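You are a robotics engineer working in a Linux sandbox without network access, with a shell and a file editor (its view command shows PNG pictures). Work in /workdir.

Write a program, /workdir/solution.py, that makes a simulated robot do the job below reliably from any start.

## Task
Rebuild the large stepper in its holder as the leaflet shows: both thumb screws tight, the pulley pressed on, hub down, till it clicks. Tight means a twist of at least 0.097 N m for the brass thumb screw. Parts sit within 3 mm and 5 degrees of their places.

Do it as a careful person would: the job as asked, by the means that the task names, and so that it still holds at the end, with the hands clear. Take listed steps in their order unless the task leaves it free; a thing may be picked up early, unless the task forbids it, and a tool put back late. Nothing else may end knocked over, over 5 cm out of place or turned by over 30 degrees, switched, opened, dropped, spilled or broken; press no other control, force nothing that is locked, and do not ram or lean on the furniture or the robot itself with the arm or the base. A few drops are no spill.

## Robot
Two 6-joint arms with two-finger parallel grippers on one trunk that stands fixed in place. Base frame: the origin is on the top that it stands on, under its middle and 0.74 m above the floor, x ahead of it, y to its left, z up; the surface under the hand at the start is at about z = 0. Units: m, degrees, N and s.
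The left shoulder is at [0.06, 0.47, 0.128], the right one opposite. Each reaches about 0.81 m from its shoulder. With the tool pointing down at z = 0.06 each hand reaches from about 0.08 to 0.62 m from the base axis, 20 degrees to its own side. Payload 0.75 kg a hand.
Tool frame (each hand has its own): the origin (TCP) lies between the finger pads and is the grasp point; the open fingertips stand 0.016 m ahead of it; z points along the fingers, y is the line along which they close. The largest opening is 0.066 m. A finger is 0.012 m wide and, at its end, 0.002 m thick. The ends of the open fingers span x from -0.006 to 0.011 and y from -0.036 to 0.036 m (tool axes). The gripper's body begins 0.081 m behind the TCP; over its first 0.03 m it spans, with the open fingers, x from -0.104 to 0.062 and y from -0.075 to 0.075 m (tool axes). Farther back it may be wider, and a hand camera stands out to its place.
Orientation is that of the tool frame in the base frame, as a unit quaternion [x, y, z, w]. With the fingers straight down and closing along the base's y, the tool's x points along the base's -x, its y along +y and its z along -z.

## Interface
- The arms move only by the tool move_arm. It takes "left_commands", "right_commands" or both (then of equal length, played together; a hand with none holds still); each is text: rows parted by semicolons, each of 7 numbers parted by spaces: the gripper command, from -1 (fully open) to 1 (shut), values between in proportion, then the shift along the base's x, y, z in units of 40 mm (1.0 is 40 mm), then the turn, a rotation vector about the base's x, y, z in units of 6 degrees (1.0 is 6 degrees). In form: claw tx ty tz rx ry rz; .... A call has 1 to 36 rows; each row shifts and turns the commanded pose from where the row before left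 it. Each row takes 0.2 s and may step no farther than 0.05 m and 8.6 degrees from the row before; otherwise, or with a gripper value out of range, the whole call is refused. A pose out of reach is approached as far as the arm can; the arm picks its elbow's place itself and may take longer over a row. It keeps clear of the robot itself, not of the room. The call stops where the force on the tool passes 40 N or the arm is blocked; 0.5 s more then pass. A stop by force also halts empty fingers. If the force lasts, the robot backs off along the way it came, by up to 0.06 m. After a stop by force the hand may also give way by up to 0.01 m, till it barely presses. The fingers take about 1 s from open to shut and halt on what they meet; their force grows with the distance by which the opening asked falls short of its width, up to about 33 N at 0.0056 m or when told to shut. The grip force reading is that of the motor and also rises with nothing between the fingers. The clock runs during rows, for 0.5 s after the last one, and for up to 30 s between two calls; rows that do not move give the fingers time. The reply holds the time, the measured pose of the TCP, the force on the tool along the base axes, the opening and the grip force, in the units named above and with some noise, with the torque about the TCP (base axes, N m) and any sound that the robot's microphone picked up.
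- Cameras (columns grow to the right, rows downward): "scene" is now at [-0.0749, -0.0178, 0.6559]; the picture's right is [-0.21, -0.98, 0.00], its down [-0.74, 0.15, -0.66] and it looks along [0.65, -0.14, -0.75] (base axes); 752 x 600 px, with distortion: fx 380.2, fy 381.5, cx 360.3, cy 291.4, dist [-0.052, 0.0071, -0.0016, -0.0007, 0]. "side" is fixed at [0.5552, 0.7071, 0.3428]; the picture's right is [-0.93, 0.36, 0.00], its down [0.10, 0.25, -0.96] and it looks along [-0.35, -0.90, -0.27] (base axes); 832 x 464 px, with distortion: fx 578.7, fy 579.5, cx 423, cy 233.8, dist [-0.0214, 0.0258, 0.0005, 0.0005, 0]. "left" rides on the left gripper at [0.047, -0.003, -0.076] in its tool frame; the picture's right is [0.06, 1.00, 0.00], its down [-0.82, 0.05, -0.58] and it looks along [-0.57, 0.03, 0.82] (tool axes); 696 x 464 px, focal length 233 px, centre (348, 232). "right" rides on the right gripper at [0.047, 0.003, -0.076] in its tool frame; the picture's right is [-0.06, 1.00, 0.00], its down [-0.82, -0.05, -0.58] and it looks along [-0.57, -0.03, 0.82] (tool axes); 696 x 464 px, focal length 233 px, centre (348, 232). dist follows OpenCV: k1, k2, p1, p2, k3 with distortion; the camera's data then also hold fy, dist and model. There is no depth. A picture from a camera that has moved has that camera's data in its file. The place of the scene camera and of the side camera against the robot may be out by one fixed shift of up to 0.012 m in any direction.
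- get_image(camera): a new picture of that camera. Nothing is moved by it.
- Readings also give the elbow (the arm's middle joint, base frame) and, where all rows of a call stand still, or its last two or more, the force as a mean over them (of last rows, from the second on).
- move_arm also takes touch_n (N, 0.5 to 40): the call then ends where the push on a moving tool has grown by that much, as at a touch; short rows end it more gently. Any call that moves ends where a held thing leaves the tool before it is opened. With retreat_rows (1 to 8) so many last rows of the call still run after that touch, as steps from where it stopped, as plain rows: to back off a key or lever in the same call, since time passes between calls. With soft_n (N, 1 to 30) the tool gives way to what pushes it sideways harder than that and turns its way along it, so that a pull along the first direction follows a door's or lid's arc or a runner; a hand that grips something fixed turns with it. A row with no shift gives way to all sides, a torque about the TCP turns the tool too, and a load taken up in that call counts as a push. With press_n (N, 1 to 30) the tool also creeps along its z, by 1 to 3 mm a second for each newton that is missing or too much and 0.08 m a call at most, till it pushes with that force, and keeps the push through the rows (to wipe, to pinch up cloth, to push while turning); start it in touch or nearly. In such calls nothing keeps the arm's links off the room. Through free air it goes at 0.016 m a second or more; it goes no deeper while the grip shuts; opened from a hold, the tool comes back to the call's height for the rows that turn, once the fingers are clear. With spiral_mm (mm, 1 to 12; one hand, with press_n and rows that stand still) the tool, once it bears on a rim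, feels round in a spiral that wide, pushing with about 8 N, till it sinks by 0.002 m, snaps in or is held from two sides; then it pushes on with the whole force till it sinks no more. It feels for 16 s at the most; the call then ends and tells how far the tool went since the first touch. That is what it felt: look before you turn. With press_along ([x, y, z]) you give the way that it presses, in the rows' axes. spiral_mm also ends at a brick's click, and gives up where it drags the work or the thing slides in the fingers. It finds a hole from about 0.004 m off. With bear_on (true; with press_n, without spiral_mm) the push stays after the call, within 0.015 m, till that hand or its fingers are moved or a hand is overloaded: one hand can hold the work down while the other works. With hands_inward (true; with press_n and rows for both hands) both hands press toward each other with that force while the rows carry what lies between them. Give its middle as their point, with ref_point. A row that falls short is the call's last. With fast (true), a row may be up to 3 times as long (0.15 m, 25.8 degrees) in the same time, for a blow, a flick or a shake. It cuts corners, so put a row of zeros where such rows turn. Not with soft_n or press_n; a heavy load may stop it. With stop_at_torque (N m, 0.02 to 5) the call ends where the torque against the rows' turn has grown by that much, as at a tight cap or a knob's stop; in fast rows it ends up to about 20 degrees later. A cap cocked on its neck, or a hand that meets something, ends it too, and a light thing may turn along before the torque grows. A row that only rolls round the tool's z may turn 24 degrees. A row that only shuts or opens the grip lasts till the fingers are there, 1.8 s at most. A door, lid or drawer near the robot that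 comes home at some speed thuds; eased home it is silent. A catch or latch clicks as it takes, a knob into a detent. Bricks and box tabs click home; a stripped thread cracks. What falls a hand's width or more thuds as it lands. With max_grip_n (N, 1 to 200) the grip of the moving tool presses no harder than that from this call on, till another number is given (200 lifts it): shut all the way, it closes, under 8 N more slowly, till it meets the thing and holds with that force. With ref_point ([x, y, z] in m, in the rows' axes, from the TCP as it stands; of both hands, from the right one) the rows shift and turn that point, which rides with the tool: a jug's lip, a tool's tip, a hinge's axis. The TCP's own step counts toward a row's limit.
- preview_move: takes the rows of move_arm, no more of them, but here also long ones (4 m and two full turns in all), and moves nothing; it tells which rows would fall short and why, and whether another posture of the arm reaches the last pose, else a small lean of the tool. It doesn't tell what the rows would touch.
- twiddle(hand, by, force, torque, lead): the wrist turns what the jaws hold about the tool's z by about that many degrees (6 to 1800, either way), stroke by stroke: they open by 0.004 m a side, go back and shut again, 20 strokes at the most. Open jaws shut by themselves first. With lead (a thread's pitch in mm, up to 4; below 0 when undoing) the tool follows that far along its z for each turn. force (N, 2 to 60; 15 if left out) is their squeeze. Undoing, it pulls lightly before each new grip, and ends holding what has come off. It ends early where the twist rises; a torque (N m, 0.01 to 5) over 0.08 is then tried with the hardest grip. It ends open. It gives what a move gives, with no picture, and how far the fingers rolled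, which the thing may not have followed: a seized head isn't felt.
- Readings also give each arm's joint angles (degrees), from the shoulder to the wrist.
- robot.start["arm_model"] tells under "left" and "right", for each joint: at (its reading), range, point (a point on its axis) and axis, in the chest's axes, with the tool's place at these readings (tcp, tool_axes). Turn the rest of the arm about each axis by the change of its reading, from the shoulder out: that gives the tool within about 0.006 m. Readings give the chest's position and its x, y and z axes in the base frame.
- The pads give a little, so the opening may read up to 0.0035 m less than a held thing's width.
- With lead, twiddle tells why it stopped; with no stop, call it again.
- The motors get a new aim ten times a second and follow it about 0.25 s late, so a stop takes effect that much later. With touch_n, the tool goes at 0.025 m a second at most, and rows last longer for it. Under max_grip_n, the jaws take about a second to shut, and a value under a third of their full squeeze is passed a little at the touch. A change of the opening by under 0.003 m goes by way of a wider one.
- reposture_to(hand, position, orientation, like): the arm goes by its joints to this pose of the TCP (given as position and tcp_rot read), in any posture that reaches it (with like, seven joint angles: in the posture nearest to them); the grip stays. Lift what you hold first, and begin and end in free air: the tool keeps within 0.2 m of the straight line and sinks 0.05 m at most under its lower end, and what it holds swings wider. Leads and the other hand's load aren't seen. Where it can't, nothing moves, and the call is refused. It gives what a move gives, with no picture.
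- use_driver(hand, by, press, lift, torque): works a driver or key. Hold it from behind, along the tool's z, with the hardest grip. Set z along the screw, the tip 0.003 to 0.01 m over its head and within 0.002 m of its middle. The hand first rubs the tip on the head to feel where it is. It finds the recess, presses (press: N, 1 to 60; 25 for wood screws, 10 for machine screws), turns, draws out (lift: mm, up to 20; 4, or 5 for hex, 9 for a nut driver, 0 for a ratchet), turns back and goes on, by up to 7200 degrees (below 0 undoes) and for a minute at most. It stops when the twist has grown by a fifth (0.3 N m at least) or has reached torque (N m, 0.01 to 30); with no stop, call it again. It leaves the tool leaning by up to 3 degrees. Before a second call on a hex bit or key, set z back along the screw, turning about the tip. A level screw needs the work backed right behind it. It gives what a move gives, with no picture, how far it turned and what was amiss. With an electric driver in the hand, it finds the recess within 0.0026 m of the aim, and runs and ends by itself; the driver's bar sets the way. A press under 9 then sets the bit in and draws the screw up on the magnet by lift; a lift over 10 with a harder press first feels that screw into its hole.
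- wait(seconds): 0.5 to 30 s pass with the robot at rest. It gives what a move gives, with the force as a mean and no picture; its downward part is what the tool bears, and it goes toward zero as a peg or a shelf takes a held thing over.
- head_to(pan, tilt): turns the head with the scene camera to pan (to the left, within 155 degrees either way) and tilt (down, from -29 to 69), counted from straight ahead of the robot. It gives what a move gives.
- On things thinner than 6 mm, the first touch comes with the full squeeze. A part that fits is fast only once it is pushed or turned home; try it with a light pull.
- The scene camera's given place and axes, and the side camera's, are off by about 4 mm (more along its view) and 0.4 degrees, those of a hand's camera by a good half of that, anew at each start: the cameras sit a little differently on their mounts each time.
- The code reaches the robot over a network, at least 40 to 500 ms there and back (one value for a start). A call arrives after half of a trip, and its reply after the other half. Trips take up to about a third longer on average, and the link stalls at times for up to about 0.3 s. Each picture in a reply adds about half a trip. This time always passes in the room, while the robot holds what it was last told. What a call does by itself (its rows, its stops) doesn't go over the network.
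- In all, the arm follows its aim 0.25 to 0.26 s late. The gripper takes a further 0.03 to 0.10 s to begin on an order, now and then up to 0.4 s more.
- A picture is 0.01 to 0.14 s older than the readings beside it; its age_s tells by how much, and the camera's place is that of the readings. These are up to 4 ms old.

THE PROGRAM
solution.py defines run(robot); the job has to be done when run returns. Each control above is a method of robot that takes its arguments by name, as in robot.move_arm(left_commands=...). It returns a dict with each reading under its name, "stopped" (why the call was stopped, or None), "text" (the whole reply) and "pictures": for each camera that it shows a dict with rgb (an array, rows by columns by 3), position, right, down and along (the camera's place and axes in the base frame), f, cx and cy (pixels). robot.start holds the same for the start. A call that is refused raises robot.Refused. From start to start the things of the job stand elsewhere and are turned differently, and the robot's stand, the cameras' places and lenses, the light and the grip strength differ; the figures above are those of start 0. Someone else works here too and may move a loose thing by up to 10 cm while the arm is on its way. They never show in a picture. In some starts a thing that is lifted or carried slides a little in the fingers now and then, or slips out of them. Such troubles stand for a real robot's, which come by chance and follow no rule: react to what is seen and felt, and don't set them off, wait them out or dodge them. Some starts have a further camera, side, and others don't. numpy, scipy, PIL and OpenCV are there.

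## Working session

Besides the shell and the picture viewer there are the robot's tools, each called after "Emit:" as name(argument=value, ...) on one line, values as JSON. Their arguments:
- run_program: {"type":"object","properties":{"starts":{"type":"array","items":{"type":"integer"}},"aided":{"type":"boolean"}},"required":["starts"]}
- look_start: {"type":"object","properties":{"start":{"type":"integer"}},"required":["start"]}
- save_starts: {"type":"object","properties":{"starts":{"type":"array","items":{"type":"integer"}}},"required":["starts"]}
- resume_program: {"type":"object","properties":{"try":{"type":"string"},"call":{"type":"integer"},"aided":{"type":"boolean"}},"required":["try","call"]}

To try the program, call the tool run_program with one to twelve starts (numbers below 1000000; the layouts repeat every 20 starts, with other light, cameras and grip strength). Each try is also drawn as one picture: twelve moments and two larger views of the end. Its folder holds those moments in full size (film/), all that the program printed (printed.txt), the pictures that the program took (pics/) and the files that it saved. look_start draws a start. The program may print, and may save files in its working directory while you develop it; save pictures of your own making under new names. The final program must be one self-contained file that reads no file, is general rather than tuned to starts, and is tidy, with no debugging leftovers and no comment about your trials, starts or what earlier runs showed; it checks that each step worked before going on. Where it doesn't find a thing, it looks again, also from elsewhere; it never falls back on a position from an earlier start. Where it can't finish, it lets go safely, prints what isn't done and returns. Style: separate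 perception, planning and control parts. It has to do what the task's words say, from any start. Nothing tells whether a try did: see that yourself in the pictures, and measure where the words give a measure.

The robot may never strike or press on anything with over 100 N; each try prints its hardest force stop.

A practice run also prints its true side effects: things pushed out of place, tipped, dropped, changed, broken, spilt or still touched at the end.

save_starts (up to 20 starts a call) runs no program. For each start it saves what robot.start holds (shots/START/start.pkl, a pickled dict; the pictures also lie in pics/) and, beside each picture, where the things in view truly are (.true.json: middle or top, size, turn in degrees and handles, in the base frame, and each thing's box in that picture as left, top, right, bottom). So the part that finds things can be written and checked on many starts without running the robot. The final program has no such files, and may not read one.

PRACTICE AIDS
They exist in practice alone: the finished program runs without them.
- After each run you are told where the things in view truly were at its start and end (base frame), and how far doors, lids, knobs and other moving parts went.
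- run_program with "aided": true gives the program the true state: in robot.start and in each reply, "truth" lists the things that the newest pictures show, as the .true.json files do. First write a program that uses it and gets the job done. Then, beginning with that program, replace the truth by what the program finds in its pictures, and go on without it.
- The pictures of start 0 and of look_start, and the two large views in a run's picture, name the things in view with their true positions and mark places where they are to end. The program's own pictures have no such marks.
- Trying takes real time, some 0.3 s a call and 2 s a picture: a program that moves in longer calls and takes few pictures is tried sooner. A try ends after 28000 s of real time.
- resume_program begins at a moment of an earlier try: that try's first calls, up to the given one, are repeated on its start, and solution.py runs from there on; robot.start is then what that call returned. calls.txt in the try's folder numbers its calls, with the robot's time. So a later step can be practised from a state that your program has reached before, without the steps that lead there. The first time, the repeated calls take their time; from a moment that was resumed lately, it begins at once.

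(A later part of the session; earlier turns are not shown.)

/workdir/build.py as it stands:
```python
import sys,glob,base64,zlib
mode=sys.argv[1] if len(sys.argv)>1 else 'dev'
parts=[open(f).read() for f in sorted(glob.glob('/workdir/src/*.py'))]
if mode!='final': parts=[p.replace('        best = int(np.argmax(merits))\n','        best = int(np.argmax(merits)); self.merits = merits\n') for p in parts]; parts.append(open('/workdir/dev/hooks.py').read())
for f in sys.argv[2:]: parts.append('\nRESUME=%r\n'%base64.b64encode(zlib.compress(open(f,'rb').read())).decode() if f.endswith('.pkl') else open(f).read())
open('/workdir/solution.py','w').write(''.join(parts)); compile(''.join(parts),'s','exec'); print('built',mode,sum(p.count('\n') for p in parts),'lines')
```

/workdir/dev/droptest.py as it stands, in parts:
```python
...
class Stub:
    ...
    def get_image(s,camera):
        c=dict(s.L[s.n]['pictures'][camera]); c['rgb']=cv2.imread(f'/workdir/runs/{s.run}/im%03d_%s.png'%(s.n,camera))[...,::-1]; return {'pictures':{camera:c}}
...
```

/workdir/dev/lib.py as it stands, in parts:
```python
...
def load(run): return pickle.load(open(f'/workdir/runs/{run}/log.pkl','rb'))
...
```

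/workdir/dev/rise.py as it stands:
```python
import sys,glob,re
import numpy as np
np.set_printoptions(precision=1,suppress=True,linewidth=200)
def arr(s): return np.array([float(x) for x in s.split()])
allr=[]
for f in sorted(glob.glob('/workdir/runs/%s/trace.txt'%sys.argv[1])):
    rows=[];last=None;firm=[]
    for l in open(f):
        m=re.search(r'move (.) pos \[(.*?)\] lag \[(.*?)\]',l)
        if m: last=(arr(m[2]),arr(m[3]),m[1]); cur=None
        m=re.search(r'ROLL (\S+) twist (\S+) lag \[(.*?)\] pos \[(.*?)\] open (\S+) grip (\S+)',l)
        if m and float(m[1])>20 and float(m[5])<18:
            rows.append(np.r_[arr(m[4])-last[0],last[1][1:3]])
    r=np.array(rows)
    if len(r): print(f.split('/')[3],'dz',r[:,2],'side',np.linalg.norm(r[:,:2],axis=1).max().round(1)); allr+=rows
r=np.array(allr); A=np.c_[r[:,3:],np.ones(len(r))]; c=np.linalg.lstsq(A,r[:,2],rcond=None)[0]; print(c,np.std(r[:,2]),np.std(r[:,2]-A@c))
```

```bash
cd /workdir && head -3 runs/026_start608/calls.txt; wc -l runs/02[67]_start608/calls.txt; cat > solution.py <<'E'
def run(robot):
    r = robot.get_image(camera="scene")
    for t in r["truth"]:
        if "screw" in t["name"] or "cap" in t["name"] or "stator" in t["name"]:
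            print(t["name"], t["centre"], t["yaw"], {k: v for k, v in t.items() if k not in ("name", "centre", "yaw", "box")})
E
grep -n "FIRM\|== tighten\|== install" runs/026_start608/trace.txt | cut -c1-60
```

```text
1 3.7 s move_arm
2 6.9 s move_arm
3 8.1 s head_to
  615 runs/026_start608/calls.txt
  568 runs/027_start608/calls.txt
 1183 total
13:[  2  463] == tighten ['thumb screw']
33:[ 17  478] FIRM [0.05, 0.03, 0.04, 0.07] free 0.101 heigh
55:[ 33  494] FIRM [0.06, 0.09, 0.09] free 0.101 height 2.3 
76:[ 51  509] FIRM [0.08, 0.06, 0.07, 0.09, 0.11, 0.11, 0.1,
102:[ 74  529] FIRM [0.1, 0.1, 0.09, 0.07, 0.05, 0.07, 0.1, 
121:[ 90  543] FIRM [0.05, 0.06, 0.09, 0.11, 0.1, 0.07, 0.05
139:[105  556] FIRM [0.11, 0.11, 0.08, 0.07, 0.07, 0.1] free
142:[106  558] == tighten ['thumb screw']
276:[213  706] FIRM [0.05, 0.08, 0.11, 0.12, 0.13, 0.11, 0.0
294:[228  718] FIRM [0.11, 0.09, 0.09, 0.08, 0.08, 0.1] free
318:[249  735] FIRM [0.09, 0.06, 0.06, 0.08, 0.1, 0.11, 0.07
321:[250  737] == install ['pulley']
```

Emit:
resume_program(try="026_start608", call=396, aided=true)

```text
start 608: the program ran to its end; ended at 558 s after 1 calls; force stops 0; side effects: none; picture: runs/028_start608/film.png
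truly, at the start (base frame, m): motor holder middle [0.392, 0.042, 0.009], turned -86.0 degrees; rear end cap middle [0.228, 0.01, 0.009], turned -179.0 degrees; wound stator middle [0.421, 0.256, 0.029], turned -114.0 degrees; toothed rotor middle [0.324, -0.257, 0.043], turned 86.0 degrees; front end cap middle [0.473, -0.285, 0.01], turned 56.0 degrees; brass thumb screw middle [0.42, -0.182, 0.049], turned -90.0 degrees; brass thumb screw middle [0.36, -0.182, 0.049], turned -90.0 degrees; blue belt pulley middle [0.449, -0.099, 0.018], turned -133.0 degrees; large stepper parts board middle [0.34, 0.225, 0.005], turned -82.0 degrees; large stepper parts board middle [0.355, -0.13, 0.022], turned -90.0 degrees; large stepper leaflet middle [0.619, 0.091, 0.133], turned -94.0 degrees
truly, at the end (base frame, m): motor holder middle [0.392, 0.042, 0.009], turned -86.0 degrees; rear end cap middle [0.389, 0.042, 0.021], turned -87.0 degrees; wound stator middle [0.392, 0.042, 0.048], turned -86.0 degrees; toothed rotor middle [0.392, 0.042, 0.064], turned 148.0 degrees; front end cap middle [0.393, 0.042, 0.076], turned -86.0 degrees; brass thumb screw middle [0.369, 0.062, 0.066], turned -28.0 degrees; brass thumb screw middle [0.415, 0.022, 0.061], turned -144.0 degrees; blue belt pulley middle [0.449, -0.099, 0.018], turned -133.0 degrees; large stepper parts board middle [0.355, -0.13, 0.022], turned -90.0 degrees; large stepper leaflet middle [0.619, 0.091, 0.133], turned -94.0 degrees; large stepper parts board middle [0.34, 0.225, 0.005], turned -82.0 degrees
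rear end cap [0.389, 0.042, 0.021] -87.0 {'size': [0.056, 0.063, 0.018], 'tilt': 0, 'foot_top_z': [0.012, 0.031]}
wound stator [0.392, 0.042, 0.048] -86.0 {'size': [0.056, 0.056, 0.04], 'tilt': 0, 'foot_top_z': [0.028, 0.068]}
front end cap [0.393, 0.042, 0.076] -86.0 {'size': [0.056, 0.056, 0.02], 'tilt': 0, 'foot_top_z': [0.065, 0.086]}
brass thumb screw [0.369, 0.062, 0.066] -28.0 {'size': [0.015, 0.015, 0.079], 'tilt': 0, 'foot_top_z': [0.027, 0.106]}
brass thumb screw [0.415, 0.022, 0.061] -144.0 {'size': [0.015, 0.015, 0.079], 'tilt': 0, 'foot_top_z': [0.022, 0.101]}
```

Emit:
resume_program(try="025_start608", call=290, aided=true)

```text
start 608: the program ran to its end; ended at 458 s after 1 calls; force stops 0; side effects: none; picture: runs/029_start608/film.png
truly, at the start (base frame, m): motor holder middle [0.392, 0.042, 0.009], turned -86.0 degrees; rear end cap middle [0.228, 0.01, 0.009], turned -179.0 degrees; wound stator middle [0.421, 0.256, 0.029], turned -114.0 degrees; toothed rotor middle [0.324, -0.257, 0.043], turned 86.0 degrees; front end cap middle [0.473, -0.285, 0.01], turned 56.0 degrees; brass thumb screw middle [0.42, -0.182, 0.049], turned -90.0 degrees; brass thumb screw middle [0.36, -0.182, 0.049], turned -90.0 degrees; blue belt pulley middle [0.449, -0.099, 0.018], turned -133.0 degrees; large stepper parts board middle [0.34, 0.225, 0.005], turned -82.0 degrees; large stepper parts board middle [0.355, -0.13, 0.022], turned -90.0 degrees; large stepper leaflet middle [0.619, 0.091, 0.133], turned -94.0 degrees
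truly, at the end (base frame, m): motor holder middle [0.392, 0.042, 0.009], turned -86.0 degrees; rear end cap middle [0.389, 0.04, 0.024], turned -87.0 degrees; wound stator middle [0.392, 0.043, 0.05], turned -86.0 degrees; toothed rotor middle [0.392, 0.045, 0.066], turned 148.0 degrees; front end cap middle [0.392, 0.046, 0.078], turned -86.0 degrees; brass thumb screw middle [0.369, 0.065, 0.067], turned -28.0 degrees; brass thumb screw middle [0.415, 0.024, 0.066], turned -119.0 degrees; blue belt pulley middle [0.449, -0.099, 0.018], turned -133.0 degrees; large stepper parts board middle [0.34, 0.225, 0.005], turned -82.0 degrees; large stepper parts board middle [0.355, -0.13, 0.022], turned -90.0 degrees; orange t-shirt middle [0.353, 0.593, 0.048], its own corners (two of the hem, then the upper outer ends) [[0.447, 0.601, 0.008], [0.342, 0.573, 0.006], [0.433, 0.722, 0.016], [0.422, 0.533, 0.005]], the middle of its top edge [0.242, 0.625, 0.009], 12% lying open; large stepper leaflet middle [0.619, 0.091, 0.133], turned -94.0 degrees; white laundry basket middle [0.455, 0.615, 0.043], turned -90.0 degrees; green t-shirt middle [0.561, 0.621, 0.05], its own corners (two of the hem, then the upper outer ends) [[0.463, 0.664, 0.006], [0.495, 0.646, 0.005], [0.464, 0.581, 0.034], [0.465, 0.596, 0.008]], the middle of its top edge [0.62, 0.6, 0.082], 13% lying open
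rear end cap [0.389, 0.04, 0.024] -87.0 {'size': [0.056, 0.063, 0.018], 'tilt': 5, 'foot_top_z': [0.012, 0.036]}
wound stator [0.392, 0.043, 0.05] -86.0 {'size': [0.056, 0.056, 0.04], 'tilt': 5, 'foot_top_z': [0.028, 0.073]}
front end cap [0.392, 0.046, 0.078] -86.0 {'size': [0.056, 0.056, 0.02], 'tilt': 5, 'foot_top_z': [0.065, 0.09]}
brass thumb screw [0.369, 0.065, 0.067] -28.0 {'size': [0.015, 0.015, 0.079], 'tilt': 5, 'foot_top_z': [0.026, 0.107]}
brass thumb screw [0.415, 0.024, 0.066] -119.0 {'size': [0.015, 0.015, 0.079], 'tilt': 5, 'foot_top_z': [0.025, 0.106]}
```

```bash
cd /workdir && sed -n 321,365p runs/026_start608/trace.txt | cut -c1-170; python - <<'E'
import json,glob
for f in glob.glob('/workdir/shots/8/pics/*scene*.true.json'):
    d=json.load(open(f)); d=d if isinstance(d,list) else list(d.values())[0]
    for t in d:
        if 'board' in t['name'] or 'pulley' in t['name']: print(t)
E
```

```text
[250  737] == install ['pulley']
[251  741]  move l pos [330.7 300.6 251.9] lag [-0.13 -1.58  0.16  0.02  0.01 -0.27] F [ 5.2 -4.3  3.2] open 24.7
[251  741]   miss l step 2 free 1 rad 0.3 tan 0.9 z 1.9 turn 0.29
[251  741] == inspect ['pulley']
[252  746]  move r pos [ 419.1 -107.8   92.1] lag [ 0.31 -0.59 -0.12 -0.34 -0.07 -0.07] F [-1.3 -0.9  1.1] open 66.0
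[252  746]   miss r step 2 free 1 rad 0.7 tan 0.9 z -2.5 turn 0.52
[253  746]    r pulley        sup 0.89 vis  74 sur 0.8 ok  d[-0.6  1.   1.5 -0.  -1.1  0. ]
[253  746] IDENT pulley True True [ 445. -102.   15.] tilt 1 yaw -0 
[253  746] PICK pulley right at [ 445. -102.    6.] tilt 0 slant 30/30 cost 1.08 [ 35.  28.  94.  37.  36. -68.]
[254  752]  move r pos [ 444.9 -106.7   65.6] lag [ 0.36 -0.15 -0.39  0.36  0.12 -0.5 ] F [0.7 0.2 2.5] open 42.1
[254  752]   miss r step 2 free 1 rad -0.1 tan -1.3 z 2.3 turn 0.47
[255  752]    r pulley        sup 0.86 vis  85 sur 1.9 ok  d[-2.4  1.3  1.3  0.1  0.3  0. ]
[256  754]  move r pos [ 443.4 -106.2   47.4] lag [ 0.48 -0.44 -0.31  0.08  0.01 -0.  ] F [-0.6 -1.8  2.3] open 42.1
[256  754]   miss r step 1 free 1 rad -0.4 tan -0.9 z -1.9 turn 0.21
[257  754]    r pulley        sup 0.84 vis  87 sur 0.8 ok  d[ 0.   0.3  0.2  0.  -0.2  0. ]
[258  756]  move r pos [ 444.1 -104.1   33.8] lag [ 0.09 -0.17  0.43  0.64 -0.79 -0.72] F [0.7 0.1 6.3] open 42.1
[258  756]   miss r step 1 free 1 rad 1.5 tan -0.0 z 4.4 turn 0.23
[259  756]    r pulley        sup 0.80 vis  88 sur 1.6 ok  d[ 0.3  0.4  0.5  0.1 -0.3  0. ]
[260  757]  move r pos [ 443.9 -104.    34.2] lag [ 0.3  -1.12  0.02  0.12 -0.27  0.01] F [5.8 3.1 1.5] open 42.1
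[260  757]   miss r step 1 free 1 rad 1.5 tan 0.2 z 4.8 turn 0.50
[261  757]    r pulley        sup 0.81 vis  87 sur 0.5 ok  d[-0.1  0.1  0.1 -0.  -0.   0. ]
[262  758]  move r pos [ 443.7 -104.1   33.8] lag [ 0.06  0.14 -0.44 -0.21 -0.16  0.26] F [-6.6 -6.4  5.1] open 41.9
[262  758]   miss r step 1 free 1 rad 1.3 tan 0.4 z 4.3 turn 0.54
[263  758]    r pulley        sup 0.82 vis  87 sur 0.3 ok  d[ 0.1  0.1 -0.  -0.  -0.1  0. ]
[265  762]  move r pos [ 442.5 -104.2   52.9] lag [-0.02 -1.95 -0.68  0.87 -0.45 -0.58] F [-1.2 -0.2 -3.7] open 20.8
[265  762]   miss r step 1 free 1 rad -0.6 tan -0.5 z -3.2 turn 0.72
[266  762]    r pulley        sup 0.88 vis  79 sur 0.8 ok  d[-0.8 -0.7  0.1 -0.2  0.7 -0. ]
[266  762] == set_in ['pulley']
[267  766]  move r pos [387.9  38.  147.6] lag [ 0.39 -0.54 -0.25  0.2  -0.21 -0.21] F [ 0.3 -0.6  2.3] open 20.8
[267  766]   miss r step 2 free 1 rad 0.3 tan -0.7 z -0.6 turn 0.16
[268  766]    r pulley        sup 0.86 vis  78 sur 0.6 ok  d[ 0.   0.1 -0.2 -0.2 -0.   0. ] seat[-1.4  1.1 35.7  0.2  0.2 -0. ]
[268  766]    r thumb screw   sup 0.91 vis  32 sur 0.3 ok  d[-0.1  0.1 -0.2 -0.   0.1 -0.1] seat[-0.1 -0.1 -0.5  0.4  0.2  0. ]
[268  766]    r thumb screw   sup 0.82 vis  36 sur 1.0 ok  d[ 0.  -0.2 -0.8 -0.3  0.1  0. ] seat[-0.2 -0.3 -0.6  0.2  0.3 -0. ]
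[268  766]    r front end cap sup 0.81 vis  91 sur 1.4 ok  d[0.2 0.1 0.  0.1 0.3 0.1] seat[-0.4  0.5  0.1  0.1  0.3  0.1]
[268  766]    r rotor         sup 0.83 vis  37 sur 1.3 ok  d[-0.3  0.1  0.1 -0.1 -0.1 -0. ] seat[-0.3  0.1 -0.1  0.2  0.1  0. ]
[268  766]    r stator        sup 0.94 vis  18 sur 0.9 ok  d[-0.3  0.  -0.   0.  -0.   0.1] seat[-0.3 -0.  -0.1 -0.  -0.1 -0.5]
[268  766]    r holder        sup 0.88 vis  35 sur 0.9 ok  d[ 0.7  0.2  0.1  0.  -0.1  0.1]
[269  768]  move r pos [386.5  38.3 134.1] lag [ 0.09 -1.15 -0.37  0.09 -0.28 -0.13] F [5.1 5.8 1.9] open 20.8
[269  768]   miss r step 1 free 1 rad -0.4 tan 1.3 z -0.7 turn 0.37
[270  768]    r pulley        sup 0.86 vis  77 sur 0.4 ok  d[-0.   0.  -0.1 -0.1 -0.  -0. ] seat[-1.4 -0.2 21.9  0.3 -0.1  0. ]
[270  768]    r thumb screw   sup 0.87 vis  18 sur 0.4 ok  d[ 0.  -0.2 -0.  -0.   0.   0. ] seat[-0.1 -0.4 -0.2  0.4  0.1  0. ]
[270  768]    r thumb screw   sup 0.77 vis  36 sur 0.3 ok  d[-0.1 -0.1 -0.1 -0.   0.  -0. ] seat[-0.2 -0.2 -0.2  0.4  0.2  0. ]
[270  768]    r front end cap sup 0.82 vis  82 sur 1.4 ok  d[ 0.2  0.1 -0.1 -0.   0.2  0. ] seat[-0.   0.4 -0.   0.   0.1  0. ]
[270  768]    r rotor         sup 0.77 vis  27 sur 0.3 ok  d[-0.  0.  0.  0. -0. -0.] seat[-0.   0.1 -0.2  0.3  0.2 -0. ]
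[270  768]    r stator        sup 0.93 vis  18 sur 0.6 ok  d[-0.1 -0.1  0.   0.  -0.  -0. ] seat[-0.1 -0.1 -0.1 -0.  -0.1 -0.6]Traceback (most recent call last):
  File "<stdin>", line 4, in <module>
TypeError: 'float' object is not iterable
```

View /workdir/runs/026_start608/film.png

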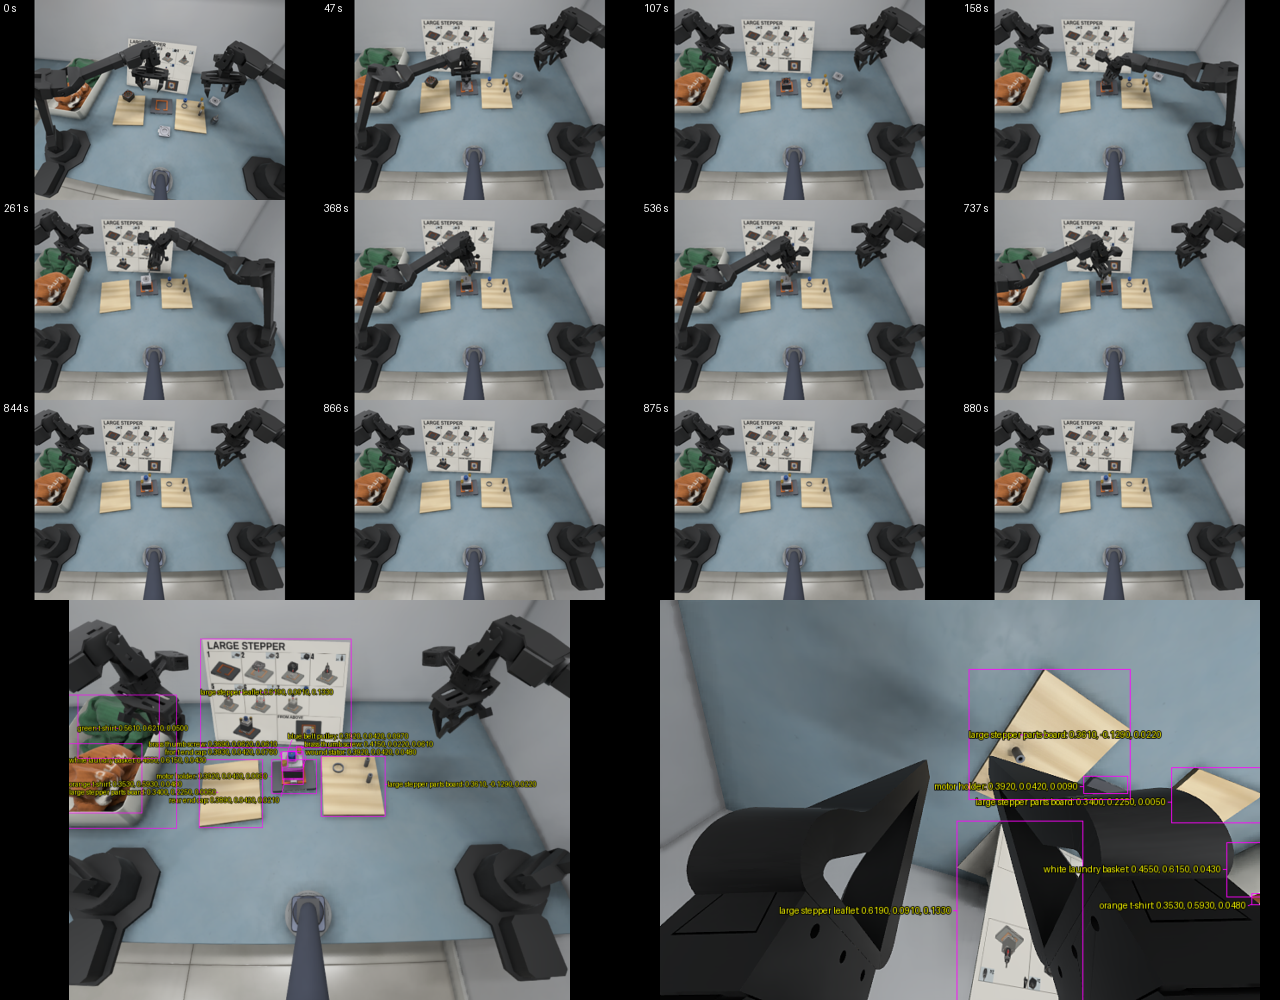

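```bash
cd /workdir
python build.py dev
```

```text
built dev 2523 lines
```

Emit:
run_program(starts=[612,613,614,615,616,617,618,619,620,627,630,631])

```text
start 612: the program ran to its end; ended at 759 s after 481 calls; force stops 0; side effects: none; picture: runs/030_start612/film.png
truly, at the start (base frame, m): motor holder middle [0.373, 0.05, 0.009], turned -89.0 degrees; rear end cap middle [0.369, 0.178, 0.018], turned -96.0 degrees; wound stator middle [0.454, 0.26, 0.029], turned -100.0 degrees; toothed rotor middle [0.491, 0.06, 0.043], turned -116.0 degrees; front end cap middle [0.243, -0.195, 0.017], turned 35.0 degrees; brass thumb screw middle [0.419, -0.191, 0.049], turned -95.0 degrees; brass thumb screw middle [0.359, -0.186, 0.049], turned -95.0 degrees; blue belt pulley middle [0.273, 0.06, 0.009], turned 160.0 degrees; large stepper parts board middle [0.359, -0.134, 0.022], turned -95.0 degrees; large stepper parts board middle [0.404, 0.23, 0.005], turned -93.0 degrees; large stepper leaflet middle [0.63, 0.05, 0.133], turned -90.0 degrees
truly, at the end (base frame, m): motor holder middle [0.373, 0.05, 0.009], turned -89.0 degrees; rear end cap middle [0.37, 0.05, 0.021], turned -90.0 degrees; wound stator middle [0.374, 0.05, 0.048], turned -90.0 degrees; toothed rotor middle [0.374, 0.05, 0.064], turned -132.0 degrees; front end cap middle [0.374, 0.05, 0.076], turned -90.0 degrees; brass thumb screw middle [0.352, 0.072, 0.061], turned -157.0 degrees; brass thumb screw middle [0.395, 0.028, 0.061], turned -108.0 degrees; blue belt pulley middle [0.374, 0.05, 0.097], turned 130.0 degrees; large stepper parts board middle [0.404, 0.23, 0.005], turned -93.0 degrees; large stepper parts board middle [0.358, -0.134, 0.022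], turned -95.0 degrees; orange t-shirt middle [0.353, 0.592, 0.048], its own corners (two of the hem, then the upper outer ends) [[0.447, 0.601, 0.008], [0.343, 0.573, 0.006], [0.434, 0.721, 0.016], [0.422, 0.533, 0.005]], the middle of its top edge [0.243, 0.625, 0.009], 12% lying open; white laundry basket middle [0.455, 0.615, 0.043], turned -90.0 degrees; large stepper leaflet middle [0.63, 0.05, 0.133], turned -90.0 degrees; green t-shirt middle [0.561, 0.621, 0.05], its own corners (two of the hem, then the upper outer ends) [[0.463, 0.664, 0.006], [0.495, 0.645, 0.005], [0.464, 0.581, 0.034], [0.465, 0.596, 0.008]], the middle of its top edge [0.62, 0.6, 0.082], 13% lying open
END left 0 twists [0.152, 0.155] calls 482 robot 759 s real 1857 s cpu 36 s

start 613: the program ran to its end; ended at 759 s after 457 calls; force stops 0; side effects: none; picture: runs/030_start613/film.png
truly, at the start (base frame, m): motor holder middle [0.308, 0.058, 0.009], turned -175.0 degrees; rear end cap middle [0.379, 0.172, 0.018], turned -105.0 degrees; wound stator middle [0.43, 0.308, 0.027], turned -6.0 degrees; toothed rotor middle [0.492, 0.213, 0.043], turned -121.0 degrees; front end cap middle [0.394, -0.274, 0.01], turned -42.0 degrees; brass thumb screw middle [0.42, -0.182, 0.049], turned -90.0 degrees; brass thumb screw middle [0.36, -0.182, 0.049], turned -90.0 degrees; blue belt pulley middle [0.141, 0.083, 0.009], turned 26.0 degrees; large stepper parts board middle [0.337, 0.225, 0.005], turned -92.0 degrees; large stepper parts board middle [0.355, -0.13, 0.022], turned -90.0 degrees; large stepper leaflet middle [0.63, 0.05, 0.133], turned -90.0 degrees
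truly, at the end (base frame, m): motor holder middle [0.308, 0.058, 0.009], turned -175.0 degrees; rear end cap middle [0.308, 0.061, 0.021], turned -175.0 degrees; wound stator middle [0.308, 0.058, 0.048], turned 5.0 degrees; toothed rotor middle [0.308, 0.058, 0.064], turned -145.0 degrees; front end cap middle [0.308, 0.058, 0.076], turned 5.0 degrees; brass thumb screw middle [0.327, 0.081, 0.061], turned -133.0 degrees; brass thumb screw middle [0.289, 0.035, 0.061], turned -155.0 degrees; blue belt pulley middle [0.308, 0.058, 0.097], turned 1.0 degrees; large stepper parts board middle [0.337, 0.225, 0.005], turned -92.0 degrees; large stepper parts board middle [0.355, -0.13, 0.022], turned -90.0 degrees; orange t-shirt middle [0.353, 0.593, 0.048], its own corners (two of the hem, then the upper outer ends) [[0.447, 0.601, 0.008], [0.342, 0.573, 0.006], [0.433, 0.722, 0.016], [0.422, 0.533, 0.005]], the middle of its top edge [0.242, 0.625, 0.009], 12% lying open; white laundry basket middle [0.455, 0.615, 0.043], turned -90.0 degrees; large stepper leaflet middle [0.63, 0.05, 0.133], turned -90.0 degrees
END left 0 twists [0.161, 0.148] calls 458 robot 759 s real 1890 s cpu 37 s

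start 614: the program ran to its end; ended at 679 s after 517 calls; force stops 0; side effects: none; picture: runs/030_start614/film.png
truly, at the start (base frame, m): motor holder middle [0.34, 0.045, 0.009], turned -94.0 degrees; rear end cap middle [0.225, 0.244, 0.018], turned -113.0 degrees; wound stator middle [0.376, 0.176, 0.029], turned -173.0 degrees; toothed rotor middle [0.369, -0.063, 0.052], turned -51.0 degrees; front end cap middle [0.141, 0.011, 0.01], turned -3.0 degrees; brass thumb screw middle [0.366, -0.18, 0.049], turned -85.0 degrees; brass thumb screw middle [0.306, -0.185, 0.049], turned -85.0 degrees; blue belt pulley middle [0.271, -0.219, 0.018], turned 132.0 degrees; large stepper parts board middle [0.318, 0.24, 0.005], turned -95.0 degrees; large stepper leaflet middle [0.577, 0.057, 0.133], turned -88.0 degrees; large stepper parts board middle [0.297, -0.134, 0.022], turned -85.0 degrees
truly, at the end (base frame, m): motor holder middle [0.34, 0.046, 0.009], turned -94.0 degrees; rear end cap middle [0.336, 0.046, 0.021], turned -95.0 degrees; wound stator middle [0.34, 0.046, 0.048], turned 85.0 degrees; toothed rotor middle [0.339, 0.045, 0.064], turned -55.0 degrees; front end cap middle [0.34, 0.046, 0.076], turned 86.0 degrees; brass thumb screw middle [0.32, 0.069, 0.061], turned -79.0 degrees; brass thumb screw middle [0.359, 0.022, 0.061], turned -89.0 degrees; blue belt pulley middle [0.339, 0.045, 0.097], turned -128.0 degrees; large stepper parts board middle [0.318, 0.24, 0.005], turned -95.0 degrees; large stepper parts board middle [0.296, -0.134, 0.022], turned -85.0 degrees; orange t-shirt middle [0.303, 0.592, 0.048], its own corners (two of the hem, then the upper outer ends) [[0.397, 0.601, 0.008], [0.293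, 0.573, 0.006], [0.384, 0.721, 0.016], [0.372, 0.533, 0.005]], the middle of its top edge [0.193, 0.625, 0.009], 12% lying open; large stepper leaflet middle [0.577, 0.057, 0.133], turned -88.0 degrees; white laundry basket middle [0.405, 0.615, 0.043], turned -90.0 degrees; green t-shirt middle [0.511, 0.621, 0.05], its own corners (two of the hem, then the upper outer ends) [[0.413, 0.664, 0.006], [0.445, 0.645, 0.005], [0.414, 0.581, 0.034], [0.415, 0.596, 0.008]], the middle of its top edge [0.57, 0.6, 0.082], 13% lying open
Trouble: the front end cap isn't where it should be
END left 0 twists [0.129, 0.126] calls 518 robot 679 s real 1689 s cpu 39 s

start 615: the program ran to its end; ended at 717 s after 502 calls; force stops 0; side effects: none; picture: runs/030_start615/film.png
truly, at the start (base frame, m): motor holder middle [0.228, 0.035, 0.009], turned 12.0 degrees; rear end cap middle [0.351, 0.317, 0.017], turned 152.0 degrees; wound stator middle [0.383, 0.161, 0.029], turned -59.0 degrees; toothed rotor middle [0.244, -0.158, 0.052], turned 96.0 degrees; front end cap middle [0.409, 0.047, 0.01], turned 134.0 degrees; brass thumb screw middle [0.384, -0.187, 0.049], turned -78.0 degrees; brass thumb screw middle [0.326, -0.2, 0.049], turned -78.0 degrees; blue belt pulley middle [0.216, 0.137, 0.009], turned 163.0 degrees; large stepper parts board middle [0.313, 0.23, 0.005], turned -97.0 degrees; large stepper leaflet middle [0.58, 0.05, 0.133], turned -90.0 degrees; large stepper parts board middle [0.309, -0.151, 0.022], turned -78.0 degrees
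truly, at the end (base frame, m): motor holder middle [0.228, 0.035, 0.009], turned 12.0 degrees; rear end cap middle [0.229, 0.031, 0.021], turned 12.0 degrees; wound stator middle [0.228, 0.035, 0.048], turned -168.0 degrees; toothed rotor middle [0.228, 0.035, 0.064], turned 105.0 degrees; front end cap middle [0.228, 0.035, 0.076], turned -169.0 degrees; brass thumb screw middle [0.211, 0.009, 0.061], turned -88.0 degrees; brass thumb screw middle [0.245, 0.06, 0.061], turned -76.0 degrees; blue belt pulley middle [0.228, 0.035, 0.097], turned 158.0 degrees; large stepper parts board middle [0.313, 0.23, 0.005], turned -97.0 degrees; large stepper parts board middle [0.309, -0.151, 0.022], turned -78.0 degrees; orange t-shirt middle [0.303, 0.592, 0.048], its own corners (two of the hem, then the upper outer ends) [[0.397, 0.601, 0.008], [0.293, 0.573, 0.006], [0.384, 0.721, 0.016], [0.372, 0.533, 0.005]], the middle of its top edge [0.193, 0.625, 0.009], 12% lying open; large stepper leaflet middle [0.58, 0.05, 0.133], turned -90.0 degrees; white laundry basket middle [0.405, 0.615, 0.043], turned -90.0 degrees; green t-shirt middle [0.511, 0.621, 0.05], its own corners (two of the hem, then the upper outer ends) [[0.413, 0.664, 0.006], [0.445, 0.645, 0.005], [0.414, 0.581, 0.034], [0.415, 0.596, 0.008]], the middle of its top edge [0.57, 0.6, 0.082], 13% lying open
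END left 0 twists [0.116, 0.131] calls 503 robot 717 s real 1787 s cpu 39 s

start 616: the program ran to its end; ended at 802 s after 508 calls; force stops 0; side effects: none; picture: runs/030_start616/film.png
truly, at the start (base frame, m): motor holder middle [0.403, 0.047, 0.009], turned -105.0 degrees; rear end cap middle [0.278, 0.249, 0.018], turned 91.0 degrees; wound stator middle [0.277, 0.093, 0.02], turned -93.0 degrees; toothed rotor middle [0.412, -0.288, 0.043], turned -85.0 degrees; front end cap middle [0.19, 0.075, 0.01], turned -136.0 degrees; brass thumb screw middle [0.42, -0.182, 0.049], turned -90.0 degrees; brass thumb screw middle [0.36, -0.182, 0.049], turned -90.0 degrees; blue belt pulley middle [0.499, 0.063, 0.009], turned 172.0 degrees; large stepper parts board middle [0.355, -0.13, 0.022], turned -90.0 degrees; large stepper parts board middle [0.363, 0.231, 0.005], turned -87.0 degrees; large stepper leaflet middle [0.625, 0.017, 0.133], turned -90.0 degrees
truly, at the end (base frame, m): motor holder middle [0.403, 0.047, 0.009], turned -105.0 degrees; rear end cap middle [0.4, 0.048, 0.021], turned -106.0 degrees; wound stator middle [0.403, 0.048, 0.048], turned -106.0 degrees; toothed rotor middle [0.403, 0.048, 0.064], turned -25.0 degrees; front end cap middle [0.403, 0.048, 0.076], turned -106.0 degrees; brass thumb screw middle [0.388, 0.074, 0.061], turned -168.0 degrees; brass thumb screw middle [0.418, 0.021, 0.061], turned -59.0 degrees; blue belt pulley middle [0.403, 0.048, 0.097], turned -158.0 degrees; large stepper parts board middle [0.363, 0.231, 0.005], turned -87.0 degrees; large stepper parts board middle [0.356, -0.131, 0.022], turned -90.0 degrees; orange t-shirt middle [0.353, 0.593, 0.048], its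 own corners (two of the hem, then the upper outer ends) [[0.447, 0.601, 0.008], [0.342, 0.573, 0.006], [0.433, 0.722, 0.016], [0.422, 0.533, 0.005]], the middle of its top edge [0.242, 0.625, 0.009], 12% lying open; white laundry basket middle [0.455, 0.615, 0.043], turned -90.0 degrees; large stepper leaflet middle [0.625, 0.017, 0.133], turned -90.0 degrees; green t-shirt middle [0.561, 0.621, 0.05], its own corners (two of the hem, then the upper outer ends) [[0.463, 0.664, 0.006], [0.495, 0.646, 0.005], [0.464, 0.581, 0.034], [0.465, 0.596, 0.008]], the middle of its top edge [0.62, 0.6, 0.082], 13% lying open
END left 0 twists [0.173, 0.161] calls 509 robot 802 s real 1975 s cpu 36 s

start 617: the program ran to its end; ended at 643 s after 471 calls; force stops 0; side effects: none; picture: runs/030_start617/film.png
truly, at the start (base frame, m): motor holder middle [0.447, 0.048, 0.009], turned -102.0 degrees; rear end cap middle [0.171, 0.258, 0.009], turned 175.0 degrees; wound stator middle [0.415, 0.289, 0.029], turned 52.0 degrees; toothed rotor middle [0.299, 0.063, 0.043], turned 6.0 degrees; front end cap middle [0.224, 0.109, 0.01], turned 94.0 degrees; brass thumb screw middle [0.42, -0.182, 0.049], turned -90.0 degrees; brass thumb screw middle [0.36, -0.182, 0.049], turned -90.0 degrees; blue belt pulley middle [0.241, -0.287, 0.009], turned -160.0 degrees; large stepper parts board middle [0.355, -0.13, 0.022], turned -90.0 degrees; large stepper parts board middle [0.384, 0.235, 0.005], turned -84.0 degrees; large stepper leaflet middle [0.632, 0.041, 0.133], turned -90.0 degrees; orange t-shirt middle [0.353, 0.593, 0.048], its own corners (two of the hem, then the upper outer ends) [[0.447, 0.601, 0.008], [0.342, 0.573, 0.006], [0.433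, 0.722, 0.016], [0.422, 0.533, 0.005]], the middle of its top edge [0.242, 0.625, 0.009], 12% lying open
truly, at the end (base frame, m): motor holder middle [0.447, 0.048, 0.009], turned -102.0 degrees; rear end cap middle [0.444, 0.049, 0.021], turned -103.0 degrees; wound stator middle [0.447, 0.048, 0.048], turned 77.0 degrees; toothed rotor middle [0.447, 0.048, 0.064], turned 22.0 degrees; front end cap middle [0.447, 0.048, 0.076], turned 77.0 degrees; brass thumb screw middle [0.464, 0.022, 0.061], turned -86.0 degrees; brass thumb screw middle [0.431, 0.074, 0.061], turned 127.0 degrees; blue belt pulley middle [0.447, 0.048, 0.097], turned -84.0 degrees; large stepper parts board middle [0.384, 0.235, 0.005], turned -84.0 degrees; large stepper parts board middle [0.355, -0.13, 0.022], turned -90.0 degrees; orange t-shirt middle [0.353, 0.593, 0.048], its own corners (two of the hem, then the upper outer ends) [[0.447, 0.601, 0.008], [0.342, 0.573, 0.006], [0.433, 0.722, 0.016], [0.422, 0.533, 0.005]], the middle of its top edge [0.242, 0.625, 0.009], 12% lying open; white laundry basket middle [0.455, 0.615, 0.043], turned -90.0 degrees; large stepper leaflet middle [0.632, 0.041, 0.133], turned -90.0 degrees
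END left 0 twists [0.162, 0.134] calls 472 robot 643 s real 1674 s cpu 37 s

start 618: the program ran to its end; ended at 733 s after 486 calls; force stops 0; side effects: none; picture: runs/030_start618/film.png
truly, at the start (base frame, m): motor holder middle [0.339, 0.034, 0.009], turned -176.0 degrees; rear end cap middle [0.472, 0.288, 0.018], turned -80.0 degrees; wound stator middle [0.428, 0.178, 0.029], turned 93.0 degrees; toothed rotor middle [0.332, 0.177, 0.052], turned 4.0 degrees; front end cap middle [0.165, -0.091, 0.01], turned 29.0 degrees; brass thumb screw middle [0.429, -0.195, 0.049], turned -91.0 degrees; brass thumb screw middle [0.369, -0.194, 0.049], turned -91.0 degrees; blue belt pulley middle [0.197, -0.21, 0.009], turned -149.0 degrees; large stepper parts board middle [0.365, -0.142, 0.022], turned -91.0 degrees; large stepper parts board middle [0.36, 0.256, 0.005], turned -97.0 degrees; large stepper leaflet middle [0.59, -0.001, 0.133], turned -90.0 degrees
truly, at the end (base frame, m): motor holder middle [0.339, 0.035, 0.009], turned -176.0 degrees; rear end cap middle [0.339, 0.038, 0.021], turned -176.0 degrees; wound stator middle [0.34, 0.035, 0.048], turned 4.0 degrees; toothed rotor middle [0.34, 0.035, 0.064], turned 5.0 degrees; front end cap middle [0.34, 0.035, 0.076], turned 4.0 degrees; brass thumb screw middle [0.359, 0.058, 0.061], turned -133.0 degrees; brass thumb screw middle [0.32, 0.012, 0.061], turned -123.0 degrees; blue belt pulley middle [0.34, 0.035, 0.097], turned 155.0 degrees; large stepper parts board middle [0.36, 0.256, 0.005], turned -97.0 degrees; large stepper parts board middle [0.365, -0.142, 0.022], turned -91.0 degrees; orange t-shirt middle [0.353, 0.593, 0.048], its own corners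 (two of the hem, then the upper outer ends) [[0.447, 0.601, 0.008], [0.342, 0.573, 0.006], [0.433, 0.722, 0.016], [0.422, 0.533, 0.005]], the middle of its top edge [0.242, 0.625, 0.009], 12% lying open; white laundry basket middle [0.455, 0.615, 0.043], turned -90.0 degrees; large stepper leaflet middle [0.59, -0.001, 0.133], turned -90.0 degrees; green t-shirt middle [0.561, 0.621, 0.05], its own corners (two of the hem, then the upper outer ends) [[0.463, 0.664, 0.006], [0.495, 0.646, 0.005], [0.464, 0.581, 0.034], [0.465, 0.596, 0.008]], the middle of its top edge [0.62, 0.6, 0.082], 13% lying open
Trouble: the front end cap has slid in the fingers
END left 0 twists [0.155, 0.159] calls 487 robot 733 s real 1721 s cpu 40 s

start 619: the program ran to its end; ended at 836 s after 522 calls; force stops 0; side effects: none; picture: runs/030_start619/film.png
truly, at the start (base frame, m): motor holder middle [0.324, 0.049, 0.009], turned 0.0 degrees; rear end cap middle [0.24, 0.157, 0.016], turned -169.0 degrees; wound stator middle [0.35, 0.202, 0.029], turned -142.0 degrees; toothed rotor middle [0.494, -0.288, 0.016], turned 21.0 degrees; front end cap middle [0.179, -0.243, 0.01], turned 61.0 degrees; brass thumb screw middle [0.42, -0.182, 0.049], turned -90.0 degrees; brass thumb screw middle [0.36, -0.182, 0.049], turned -90.0 degrees; blue belt pulley middle [0.335, -0.048, 0.018], turned 18.0 degrees; large stepper parts board middle [0.344, 0.234, 0.005], turned -82.0 degrees; large stepper parts board middle [0.355, -0.13, 0.022], turned -90.0 degrees; large stepper leaflet middle [0.605, 0.073, 0.133], turned -90.0 degrees
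truly, at the end (base frame, m): motor holder middle [0.324, 0.049, 0.009], turned 0.0 degrees; rear end cap middle [0.324, 0.045, 0.021], turned -1.0 degrees; wound stator middle [0.324, 0.049, 0.048], turned 179.0 degrees; toothed rotor middle [0.324, 0.049, 0.064], turned 161.0 degrees; front end cap middle [0.324, 0.049, 0.076], turned 179.0 degrees; brass thumb screw middle [0.302, 0.028, 0.061], turned -119.0 degrees; brass thumb screw middle [0.345, 0.07, 0.061], turned -92.0 degrees; blue belt pulley middle [0.324, 0.049, 0.097], turned 19.0 degrees; large stepper parts board middle [0.344, 0.234, 0.005], turned -82.0 degrees; large stepper parts board middle [0.355, -0.13, 0.022], turned -90.0 degrees; orange t-shirt middle [0.353, 0.592, 0.048], its own corners (two of the hem, then the upper outer ends) [[0.447, 0.601, 0.008], [0.343, 0.573, 0.006], [0.434, 0.721, 0.016], [0.422, 0.533, 0.005]], the middle of its top edge [0.243, 0.625, 0.009], 12% lying open; large stepper leaflet middle [0.605, 0.073, 0.133], turned -90.0 degrees; white laundry basket middle [0.455, 0.615, 0.043], turned -90.0 degrees; green t-shirt middle [0.561, 0.621, 0.05], its own corners (two of the hem, then the upper outer ends) [[0.463, 0.664, 0.006], [0.495, 0.645, 0.005], [0.464, 0.581, 0.034], [0.465, 0.596, 0.008]], the middle of its top edge [0.62, 0.6, 0.082], 13% lying open
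Trouble: the rotor isn't where it should be
END left 0 twists [0.147, 0.143] calls 523 robot 836 s real 1946 s cpu 52 s

start 620: the program ran to its end; ended at 844 s after 502 calls; force stops 0; side effects: none; picture: runs/030_start620/film.png
truly, at the start (base frame, m): motor holder middle [0.42, 0.038, 0.009], turned -176.0 degrees; rear end cap middle [0.292, 0.219, 0.018], turned -18.0 degrees; wound stator middle [0.415, 0.257, 0.029], turned 68.0 degrees; toothed rotor middle [0.314, -0.292, 0.016], turned 3.0 degrees; front end cap middle [0.302, 0.048, 0.01], turned -6.0 degrees; brass thumb screw middle [0.423, -0.189, 0.049], turned -87.0 degrees; brass thumb screw middle [0.363, -0.192, 0.049], turned -87.0 degrees; blue belt pulley middle [0.273, -0.02, 0.009], turned -55.0 degrees; large stepper parts board middle [0.356, -0.14, 0.022], turned -87.0 degrees; large stepper parts board middle [0.391, 0.224, 0.005], turned -77.0 degrees; large stepper leaflet middle [0.63, 0.05, 0.133], turned -90.0 degrees
truly, at the end (base frame, m): motor holder middle [0.42, 0.038, 0.009], turned -176.0 degrees; rear end cap middle [0.419, 0.041, 0.021], turned -176.0 degrees; wound stator middle [0.42, 0.038, 0.048], turned 4.0 degrees; toothed rotor middle [0.42, 0.038, 0.064], turned -113.0 degrees; front end cap middle [0.42, 0.038, 0.076], turned 4.0 degrees; brass thumb screw middle [0.439, 0.061, 0.061], turned -77.0 degrees; brass thumb screw middle [0.4, 0.015, 0.061], turned -125.0 degrees; blue belt pulley middle [0.42, 0.038, 0.097], turned -96.0 degrees; large stepper parts board middle [0.391, 0.224, 0.005], turned -77.0 degrees; large stepper parts board middle [0.356, -0.142, 0.022], turned -87.0 degrees; orange t-shirt middle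 [0.353, 0.593, 0.048], its own corners (two of the hem, then the upper outer ends) [[0.447, 0.601, 0.008], [0.342, 0.573, 0.006], [0.433, 0.722, 0.016], [0.422, 0.533, 0.005]], the middle of its top edge [0.242, 0.625, 0.009], 12% lying open; white laundry basket middle [0.455, 0.615, 0.043], turned -90.0 degrees; large stepper leaflet middle [0.63, 0.05, 0.133], turned -90.0 degrees
END left 0 twists [0.223, 0.184] calls 503 robot 844 s real 1969 s cpu 46 s

start 627: the program ran to its end; ended at 835 s after 506 calls; force stops 0; side effects: none; picture: runs/030_start627/film.png
truly, at the start (base frame, m): motor holder middle [0.44, 0.049, 0.009], turned 79.0 degrees; rear end cap middle [0.268, 0.235, 0.018], turned 133.0 degrees; wound stator middle [0.46, 0.206, 0.027], turned -34.0 degrees; toothed rotor middle [0.261, 0.085, 0.043], turned 3.0 degrees; front end cap middle [0.205, -0.136, 0.01], turned 99.0 degrees; brass thumb screw middle [0.444, -0.215, 0.049], turned -94.0 degrees; brass thumb screw middle [0.384, -0.21, 0.049], turned -94.0 degrees; blue belt pulley middle [0.238, -0.208, 0.009], turned 123.0 degrees; large stepper parts board middle [0.383, -0.158, 0.022], turned -94.0 degrees; large stepper parts board middle [0.349, 0.241, 0.005], turned -99.0 degrees; large stepper leaflet middle [0.623, 0.033, 0.133], turned -91.0 degrees
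truly, at the end (base frame, m): motor holder middle [0.44, 0.049, 0.009], turned 79.0 degrees; rear end cap middle [0.444, 0.048, 0.021], turned 79.0 degrees; wound stator middle [0.441, 0.049, 0.048], turned -102.0 degrees; toothed rotor middle [0.441, 0.049, 0.064], turned 15.0 degrees; front end cap middle [0.441, 0.049, 0.076], turned 78.0 degrees; brass thumb screw middle [0.457, 0.024, 0.061], turned -62.0 degrees; brass thumb screw middle [0.424, 0.074, 0.061], turned -68.0 degrees; blue belt pulley middle [0.441, 0.049, 0.097], turned 171.0 degrees; large stepper parts board middle [0.349, 0.241, 0.005], turned -99.0 degrees; large stepper parts board middle [0.383, -0.159, 0.022], turned -95.0 degrees; orange t-shirt middle [0.353, 0.592, 0.048], its own corners (two of the hem, then the upper outer ends) [[0.447, 0.601, 0.008], [0.343, 0.573, 0.006], [0.434, 0.721, 0.016], [0.422, 0.533, 0.005]], the middle of its top edge [0.243, 0.625, 0.009], 12% lying open; white laundry basket middle [0.455, 0.615, 0.043], turned -90.0 degrees; large stepper leaflet middle [0.623, 0.033, 0.133], turned -91.0 degrees; green t-shirt middle [0.561, 0.621, 0.05], its own corners (two of the hem, then the upper outer ends) [[0.463, 0.664, 0.006], [0.495, 0.645, 0.005], [0.464, 0.581, 0.034], [0.465, 0.596, 0.008]], the middle of its top edge [0.62, 0.6, 0.082], 13% lying open
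Trouble: the rotor has slid in the fingers
Trouble: the left arm was stopped: stopped in row 14 (left hand): the held thing left the tool; the commanded pose is now the measured one
END left 0 twists [0.138, 0.168] calls 507 robot 834 s real 1881 s cpu 42 s

start 630: the program ran to its end; ended at 756 s after 498 calls; force stops 0; side effects: none; picture: runs/030_start630/film.png
truly, at the start (base frame, m): motor holder middle [0.269, 0.03, 0.009], turned 2.0 degrees; rear end cap middle [0.2, 0.195, 0.009], turned -149.0 degrees; wound stator middle [0.434, 0.326, 0.029], turned 154.0 degrees; toothed rotor middle [0.179, -0.156, 0.016], turned -90.0 degrees; front end cap middle [0.468, 0.064, 0.01], turned 84.0 degrees; brass thumb screw middle [0.42, -0.183, 0.049], turned -87.0 degrees; brass thumb screw middle [0.36, -0.187, 0.049], turned -87.0 degrees; blue belt pulley middle [0.383, -0.278, 0.009], turned -173.0 degrees; large stepper parts board middle [0.351, 0.256, 0.005], turned -79.0 degrees; large stepper parts board middle [0.352, -0.135, 0.022], turned -87.0 degrees; large stepper leaflet middle [0.627, 0.048, 0.133], turned -88.0 degrees; orange t-shirt middle [0.353, 0.592, 0.048], its own corners (two of the hem, then the upper outer ends) [[0.447, 0.601, 0.008], [0.343, 0.573, 0.006], [0.434, 0.721, 0.016], [0.422, 0.533, 0.005]], the middle of its top edge [0.243, 0.625, 0.009], 12% lying open
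truly, at the end (base frame, m): motor holder middle [0.269, 0.029, 0.009], turned 2.0 degrees; rear end cap middle [0.269, 0.026, 0.021], turned 2.0 degrees; wound stator middle [0.269, 0.029, 0.048], turned -178.0 degrees; toothed rotor middle [0.269, 0.029, 0.064], turned -16.0 degrees; front end cap middle [0.269, 0.029, 0.076], turned 2.0 degrees; brass thumb screw middle [0.248, 0.007, 0.061], turned -114.0 degrees; brass thumb screw middle [0.29, 0.051, 0.061], turned -126.0 degrees; blue belt pulley middle [0.269, 0.029, 0.097], turned -127.0 degrees; large stepper parts board middle [0.351, 0.256, 0.005], turned -79.0 degrees; large stepper parts board middle [0.352, -0.135, 0.022], turned -87.0 degrees; orange t-shirt middle [0.353, 0.592, 0.048], its own corners (two of the hem, then the upper outer ends) [[0.447, 0.601, 0.008], [0.343, 0.573, 0.006], [0.434, 0.721, 0.016], [0.422, 0.533, 0.005]], the middle of its top edge [0.243, 0.625, 0.009], 12% lying open; white laundry basket middle [0.455, 0.615, 0.043], turned -90.0 degrees; large stepper leaflet middle [0.627, 0.048, 0.133], turned -88.0 degrees; green t-shirt middle [0.561, 0.621, 0.05], its own corners (two of the hem, then the upper outer ends) [[0.463, 0.664, 0.006], [0.495, 0.645, 0.005], [0.464, 0.581, 0.034], [0.465, 0.596, 0.008]], the middle of its top edge [0.62, 0.6, 0.082], 13% lying open
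Trouble: the left arm was stopped: stopped in row 20 (left hand): the held thing left the tool; the commanded pose is now the measured one
Trouble: the front end cap isn't where it should be
END left 0 twists [0.164, 0.186] calls 499 robot 756 s real 1795 s cpu 47 s

start 631: the program ran to its end; ended at 697 s after 531 calls; force stops 0; side effects: none; picture: runs/030_start631/film.png
truly, at the start (base frame, m): motor holder middle [0.36, -0.013, 0.009], turned -88.0 degrees; rear end cap middle [0.186, -0.052, 0.009], turned 84.0 degrees; wound stator middle [0.176, 0.044, 0.02], turned -149.0 degrees; toothed rotor middle [0.367, 0.058, 0.023], turned 21.0 degrees; front end cap middle [0.2, -0.225, 0.019], turned -102.0 degrees; brass thumb screw middle [0.354, -0.252, 0.049], turned -88.0 degrees; brass thumb screw middle [0.294, -0.253, 0.049], turned -88.0 degrees; blue belt pulley middle [0.42, -0.216, 0.009], turned -65.0 degrees; large stepper leaflet middle [0.568, 0.028, 0.133], turned -87.0 degrees; large stepper parts board middle [0.3, 0.183, 0.005], turned -90.0 degrees; large stepper parts board middle [0.287, -0.202, 0.022], turned -88.0 degrees
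truly, at the end (base frame, m): motor holder middle [0.36, -0.013, 0.009], turned -88.0 degrees; rear end cap middle [0.357, -0.013, 0.021], turned -89.0 degrees; wound stator middle [0.36, -0.013, 0.048], turned -89.0 degrees; toothed rotor middle [0.36, -0.013, 0.064], turned 26.0 degrees; front end cap middle [0.36, -0.013, 0.076], turned -88.0 degrees; brass thumb screw middle [0.338, 0.008, 0.061], turned -109.0 degrees; brass thumb screw middle [0.382, -0.034, 0.061], turned -148.0 degrees; blue belt pulley middle [0.36, -0.013, 0.097], turned -3.0 degrees; large stepper parts board middle [0.287, -0.202, 0.022], turned -88.0 degrees; large stepper parts board middle [0.3, 0.183, 0.005], turned -90.0 degrees; orange t-shirt middle [0.303, 0.542, 0.048], its own corners (two of the hem, then the upper outer ends) [[0.397, 0.551, 0.008], [0.293, 0.523, 0.006], [0.383, 0.671, 0.016], [0.372, 0.483, 0.005]], the middle of its top edge [0.193, 0.575, 0.008], 12% lying open; white laundry basket middle [0.405, 0.565, 0.043], turned -90.0 degrees; green t-shirt middle [0.511, 0.571, 0.05], its own corners (two of the hem, then the upper outer ends) [[0.413, 0.614, 0.006], [0.445, 0.595, 0.005], [0.414, 0.531, 0.034], [0.415, 0.546, 0.008]], the middle of its top edge [0.57, 0.55, 0.082], 13% lying open; large stepper leaflet middle [0.568, 0.028, 0.133], turned -87.0 degrees
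END left 0 twists [0.13, 0.118] calls 532 robot 697 s real 1663 s cpu 47 s
```

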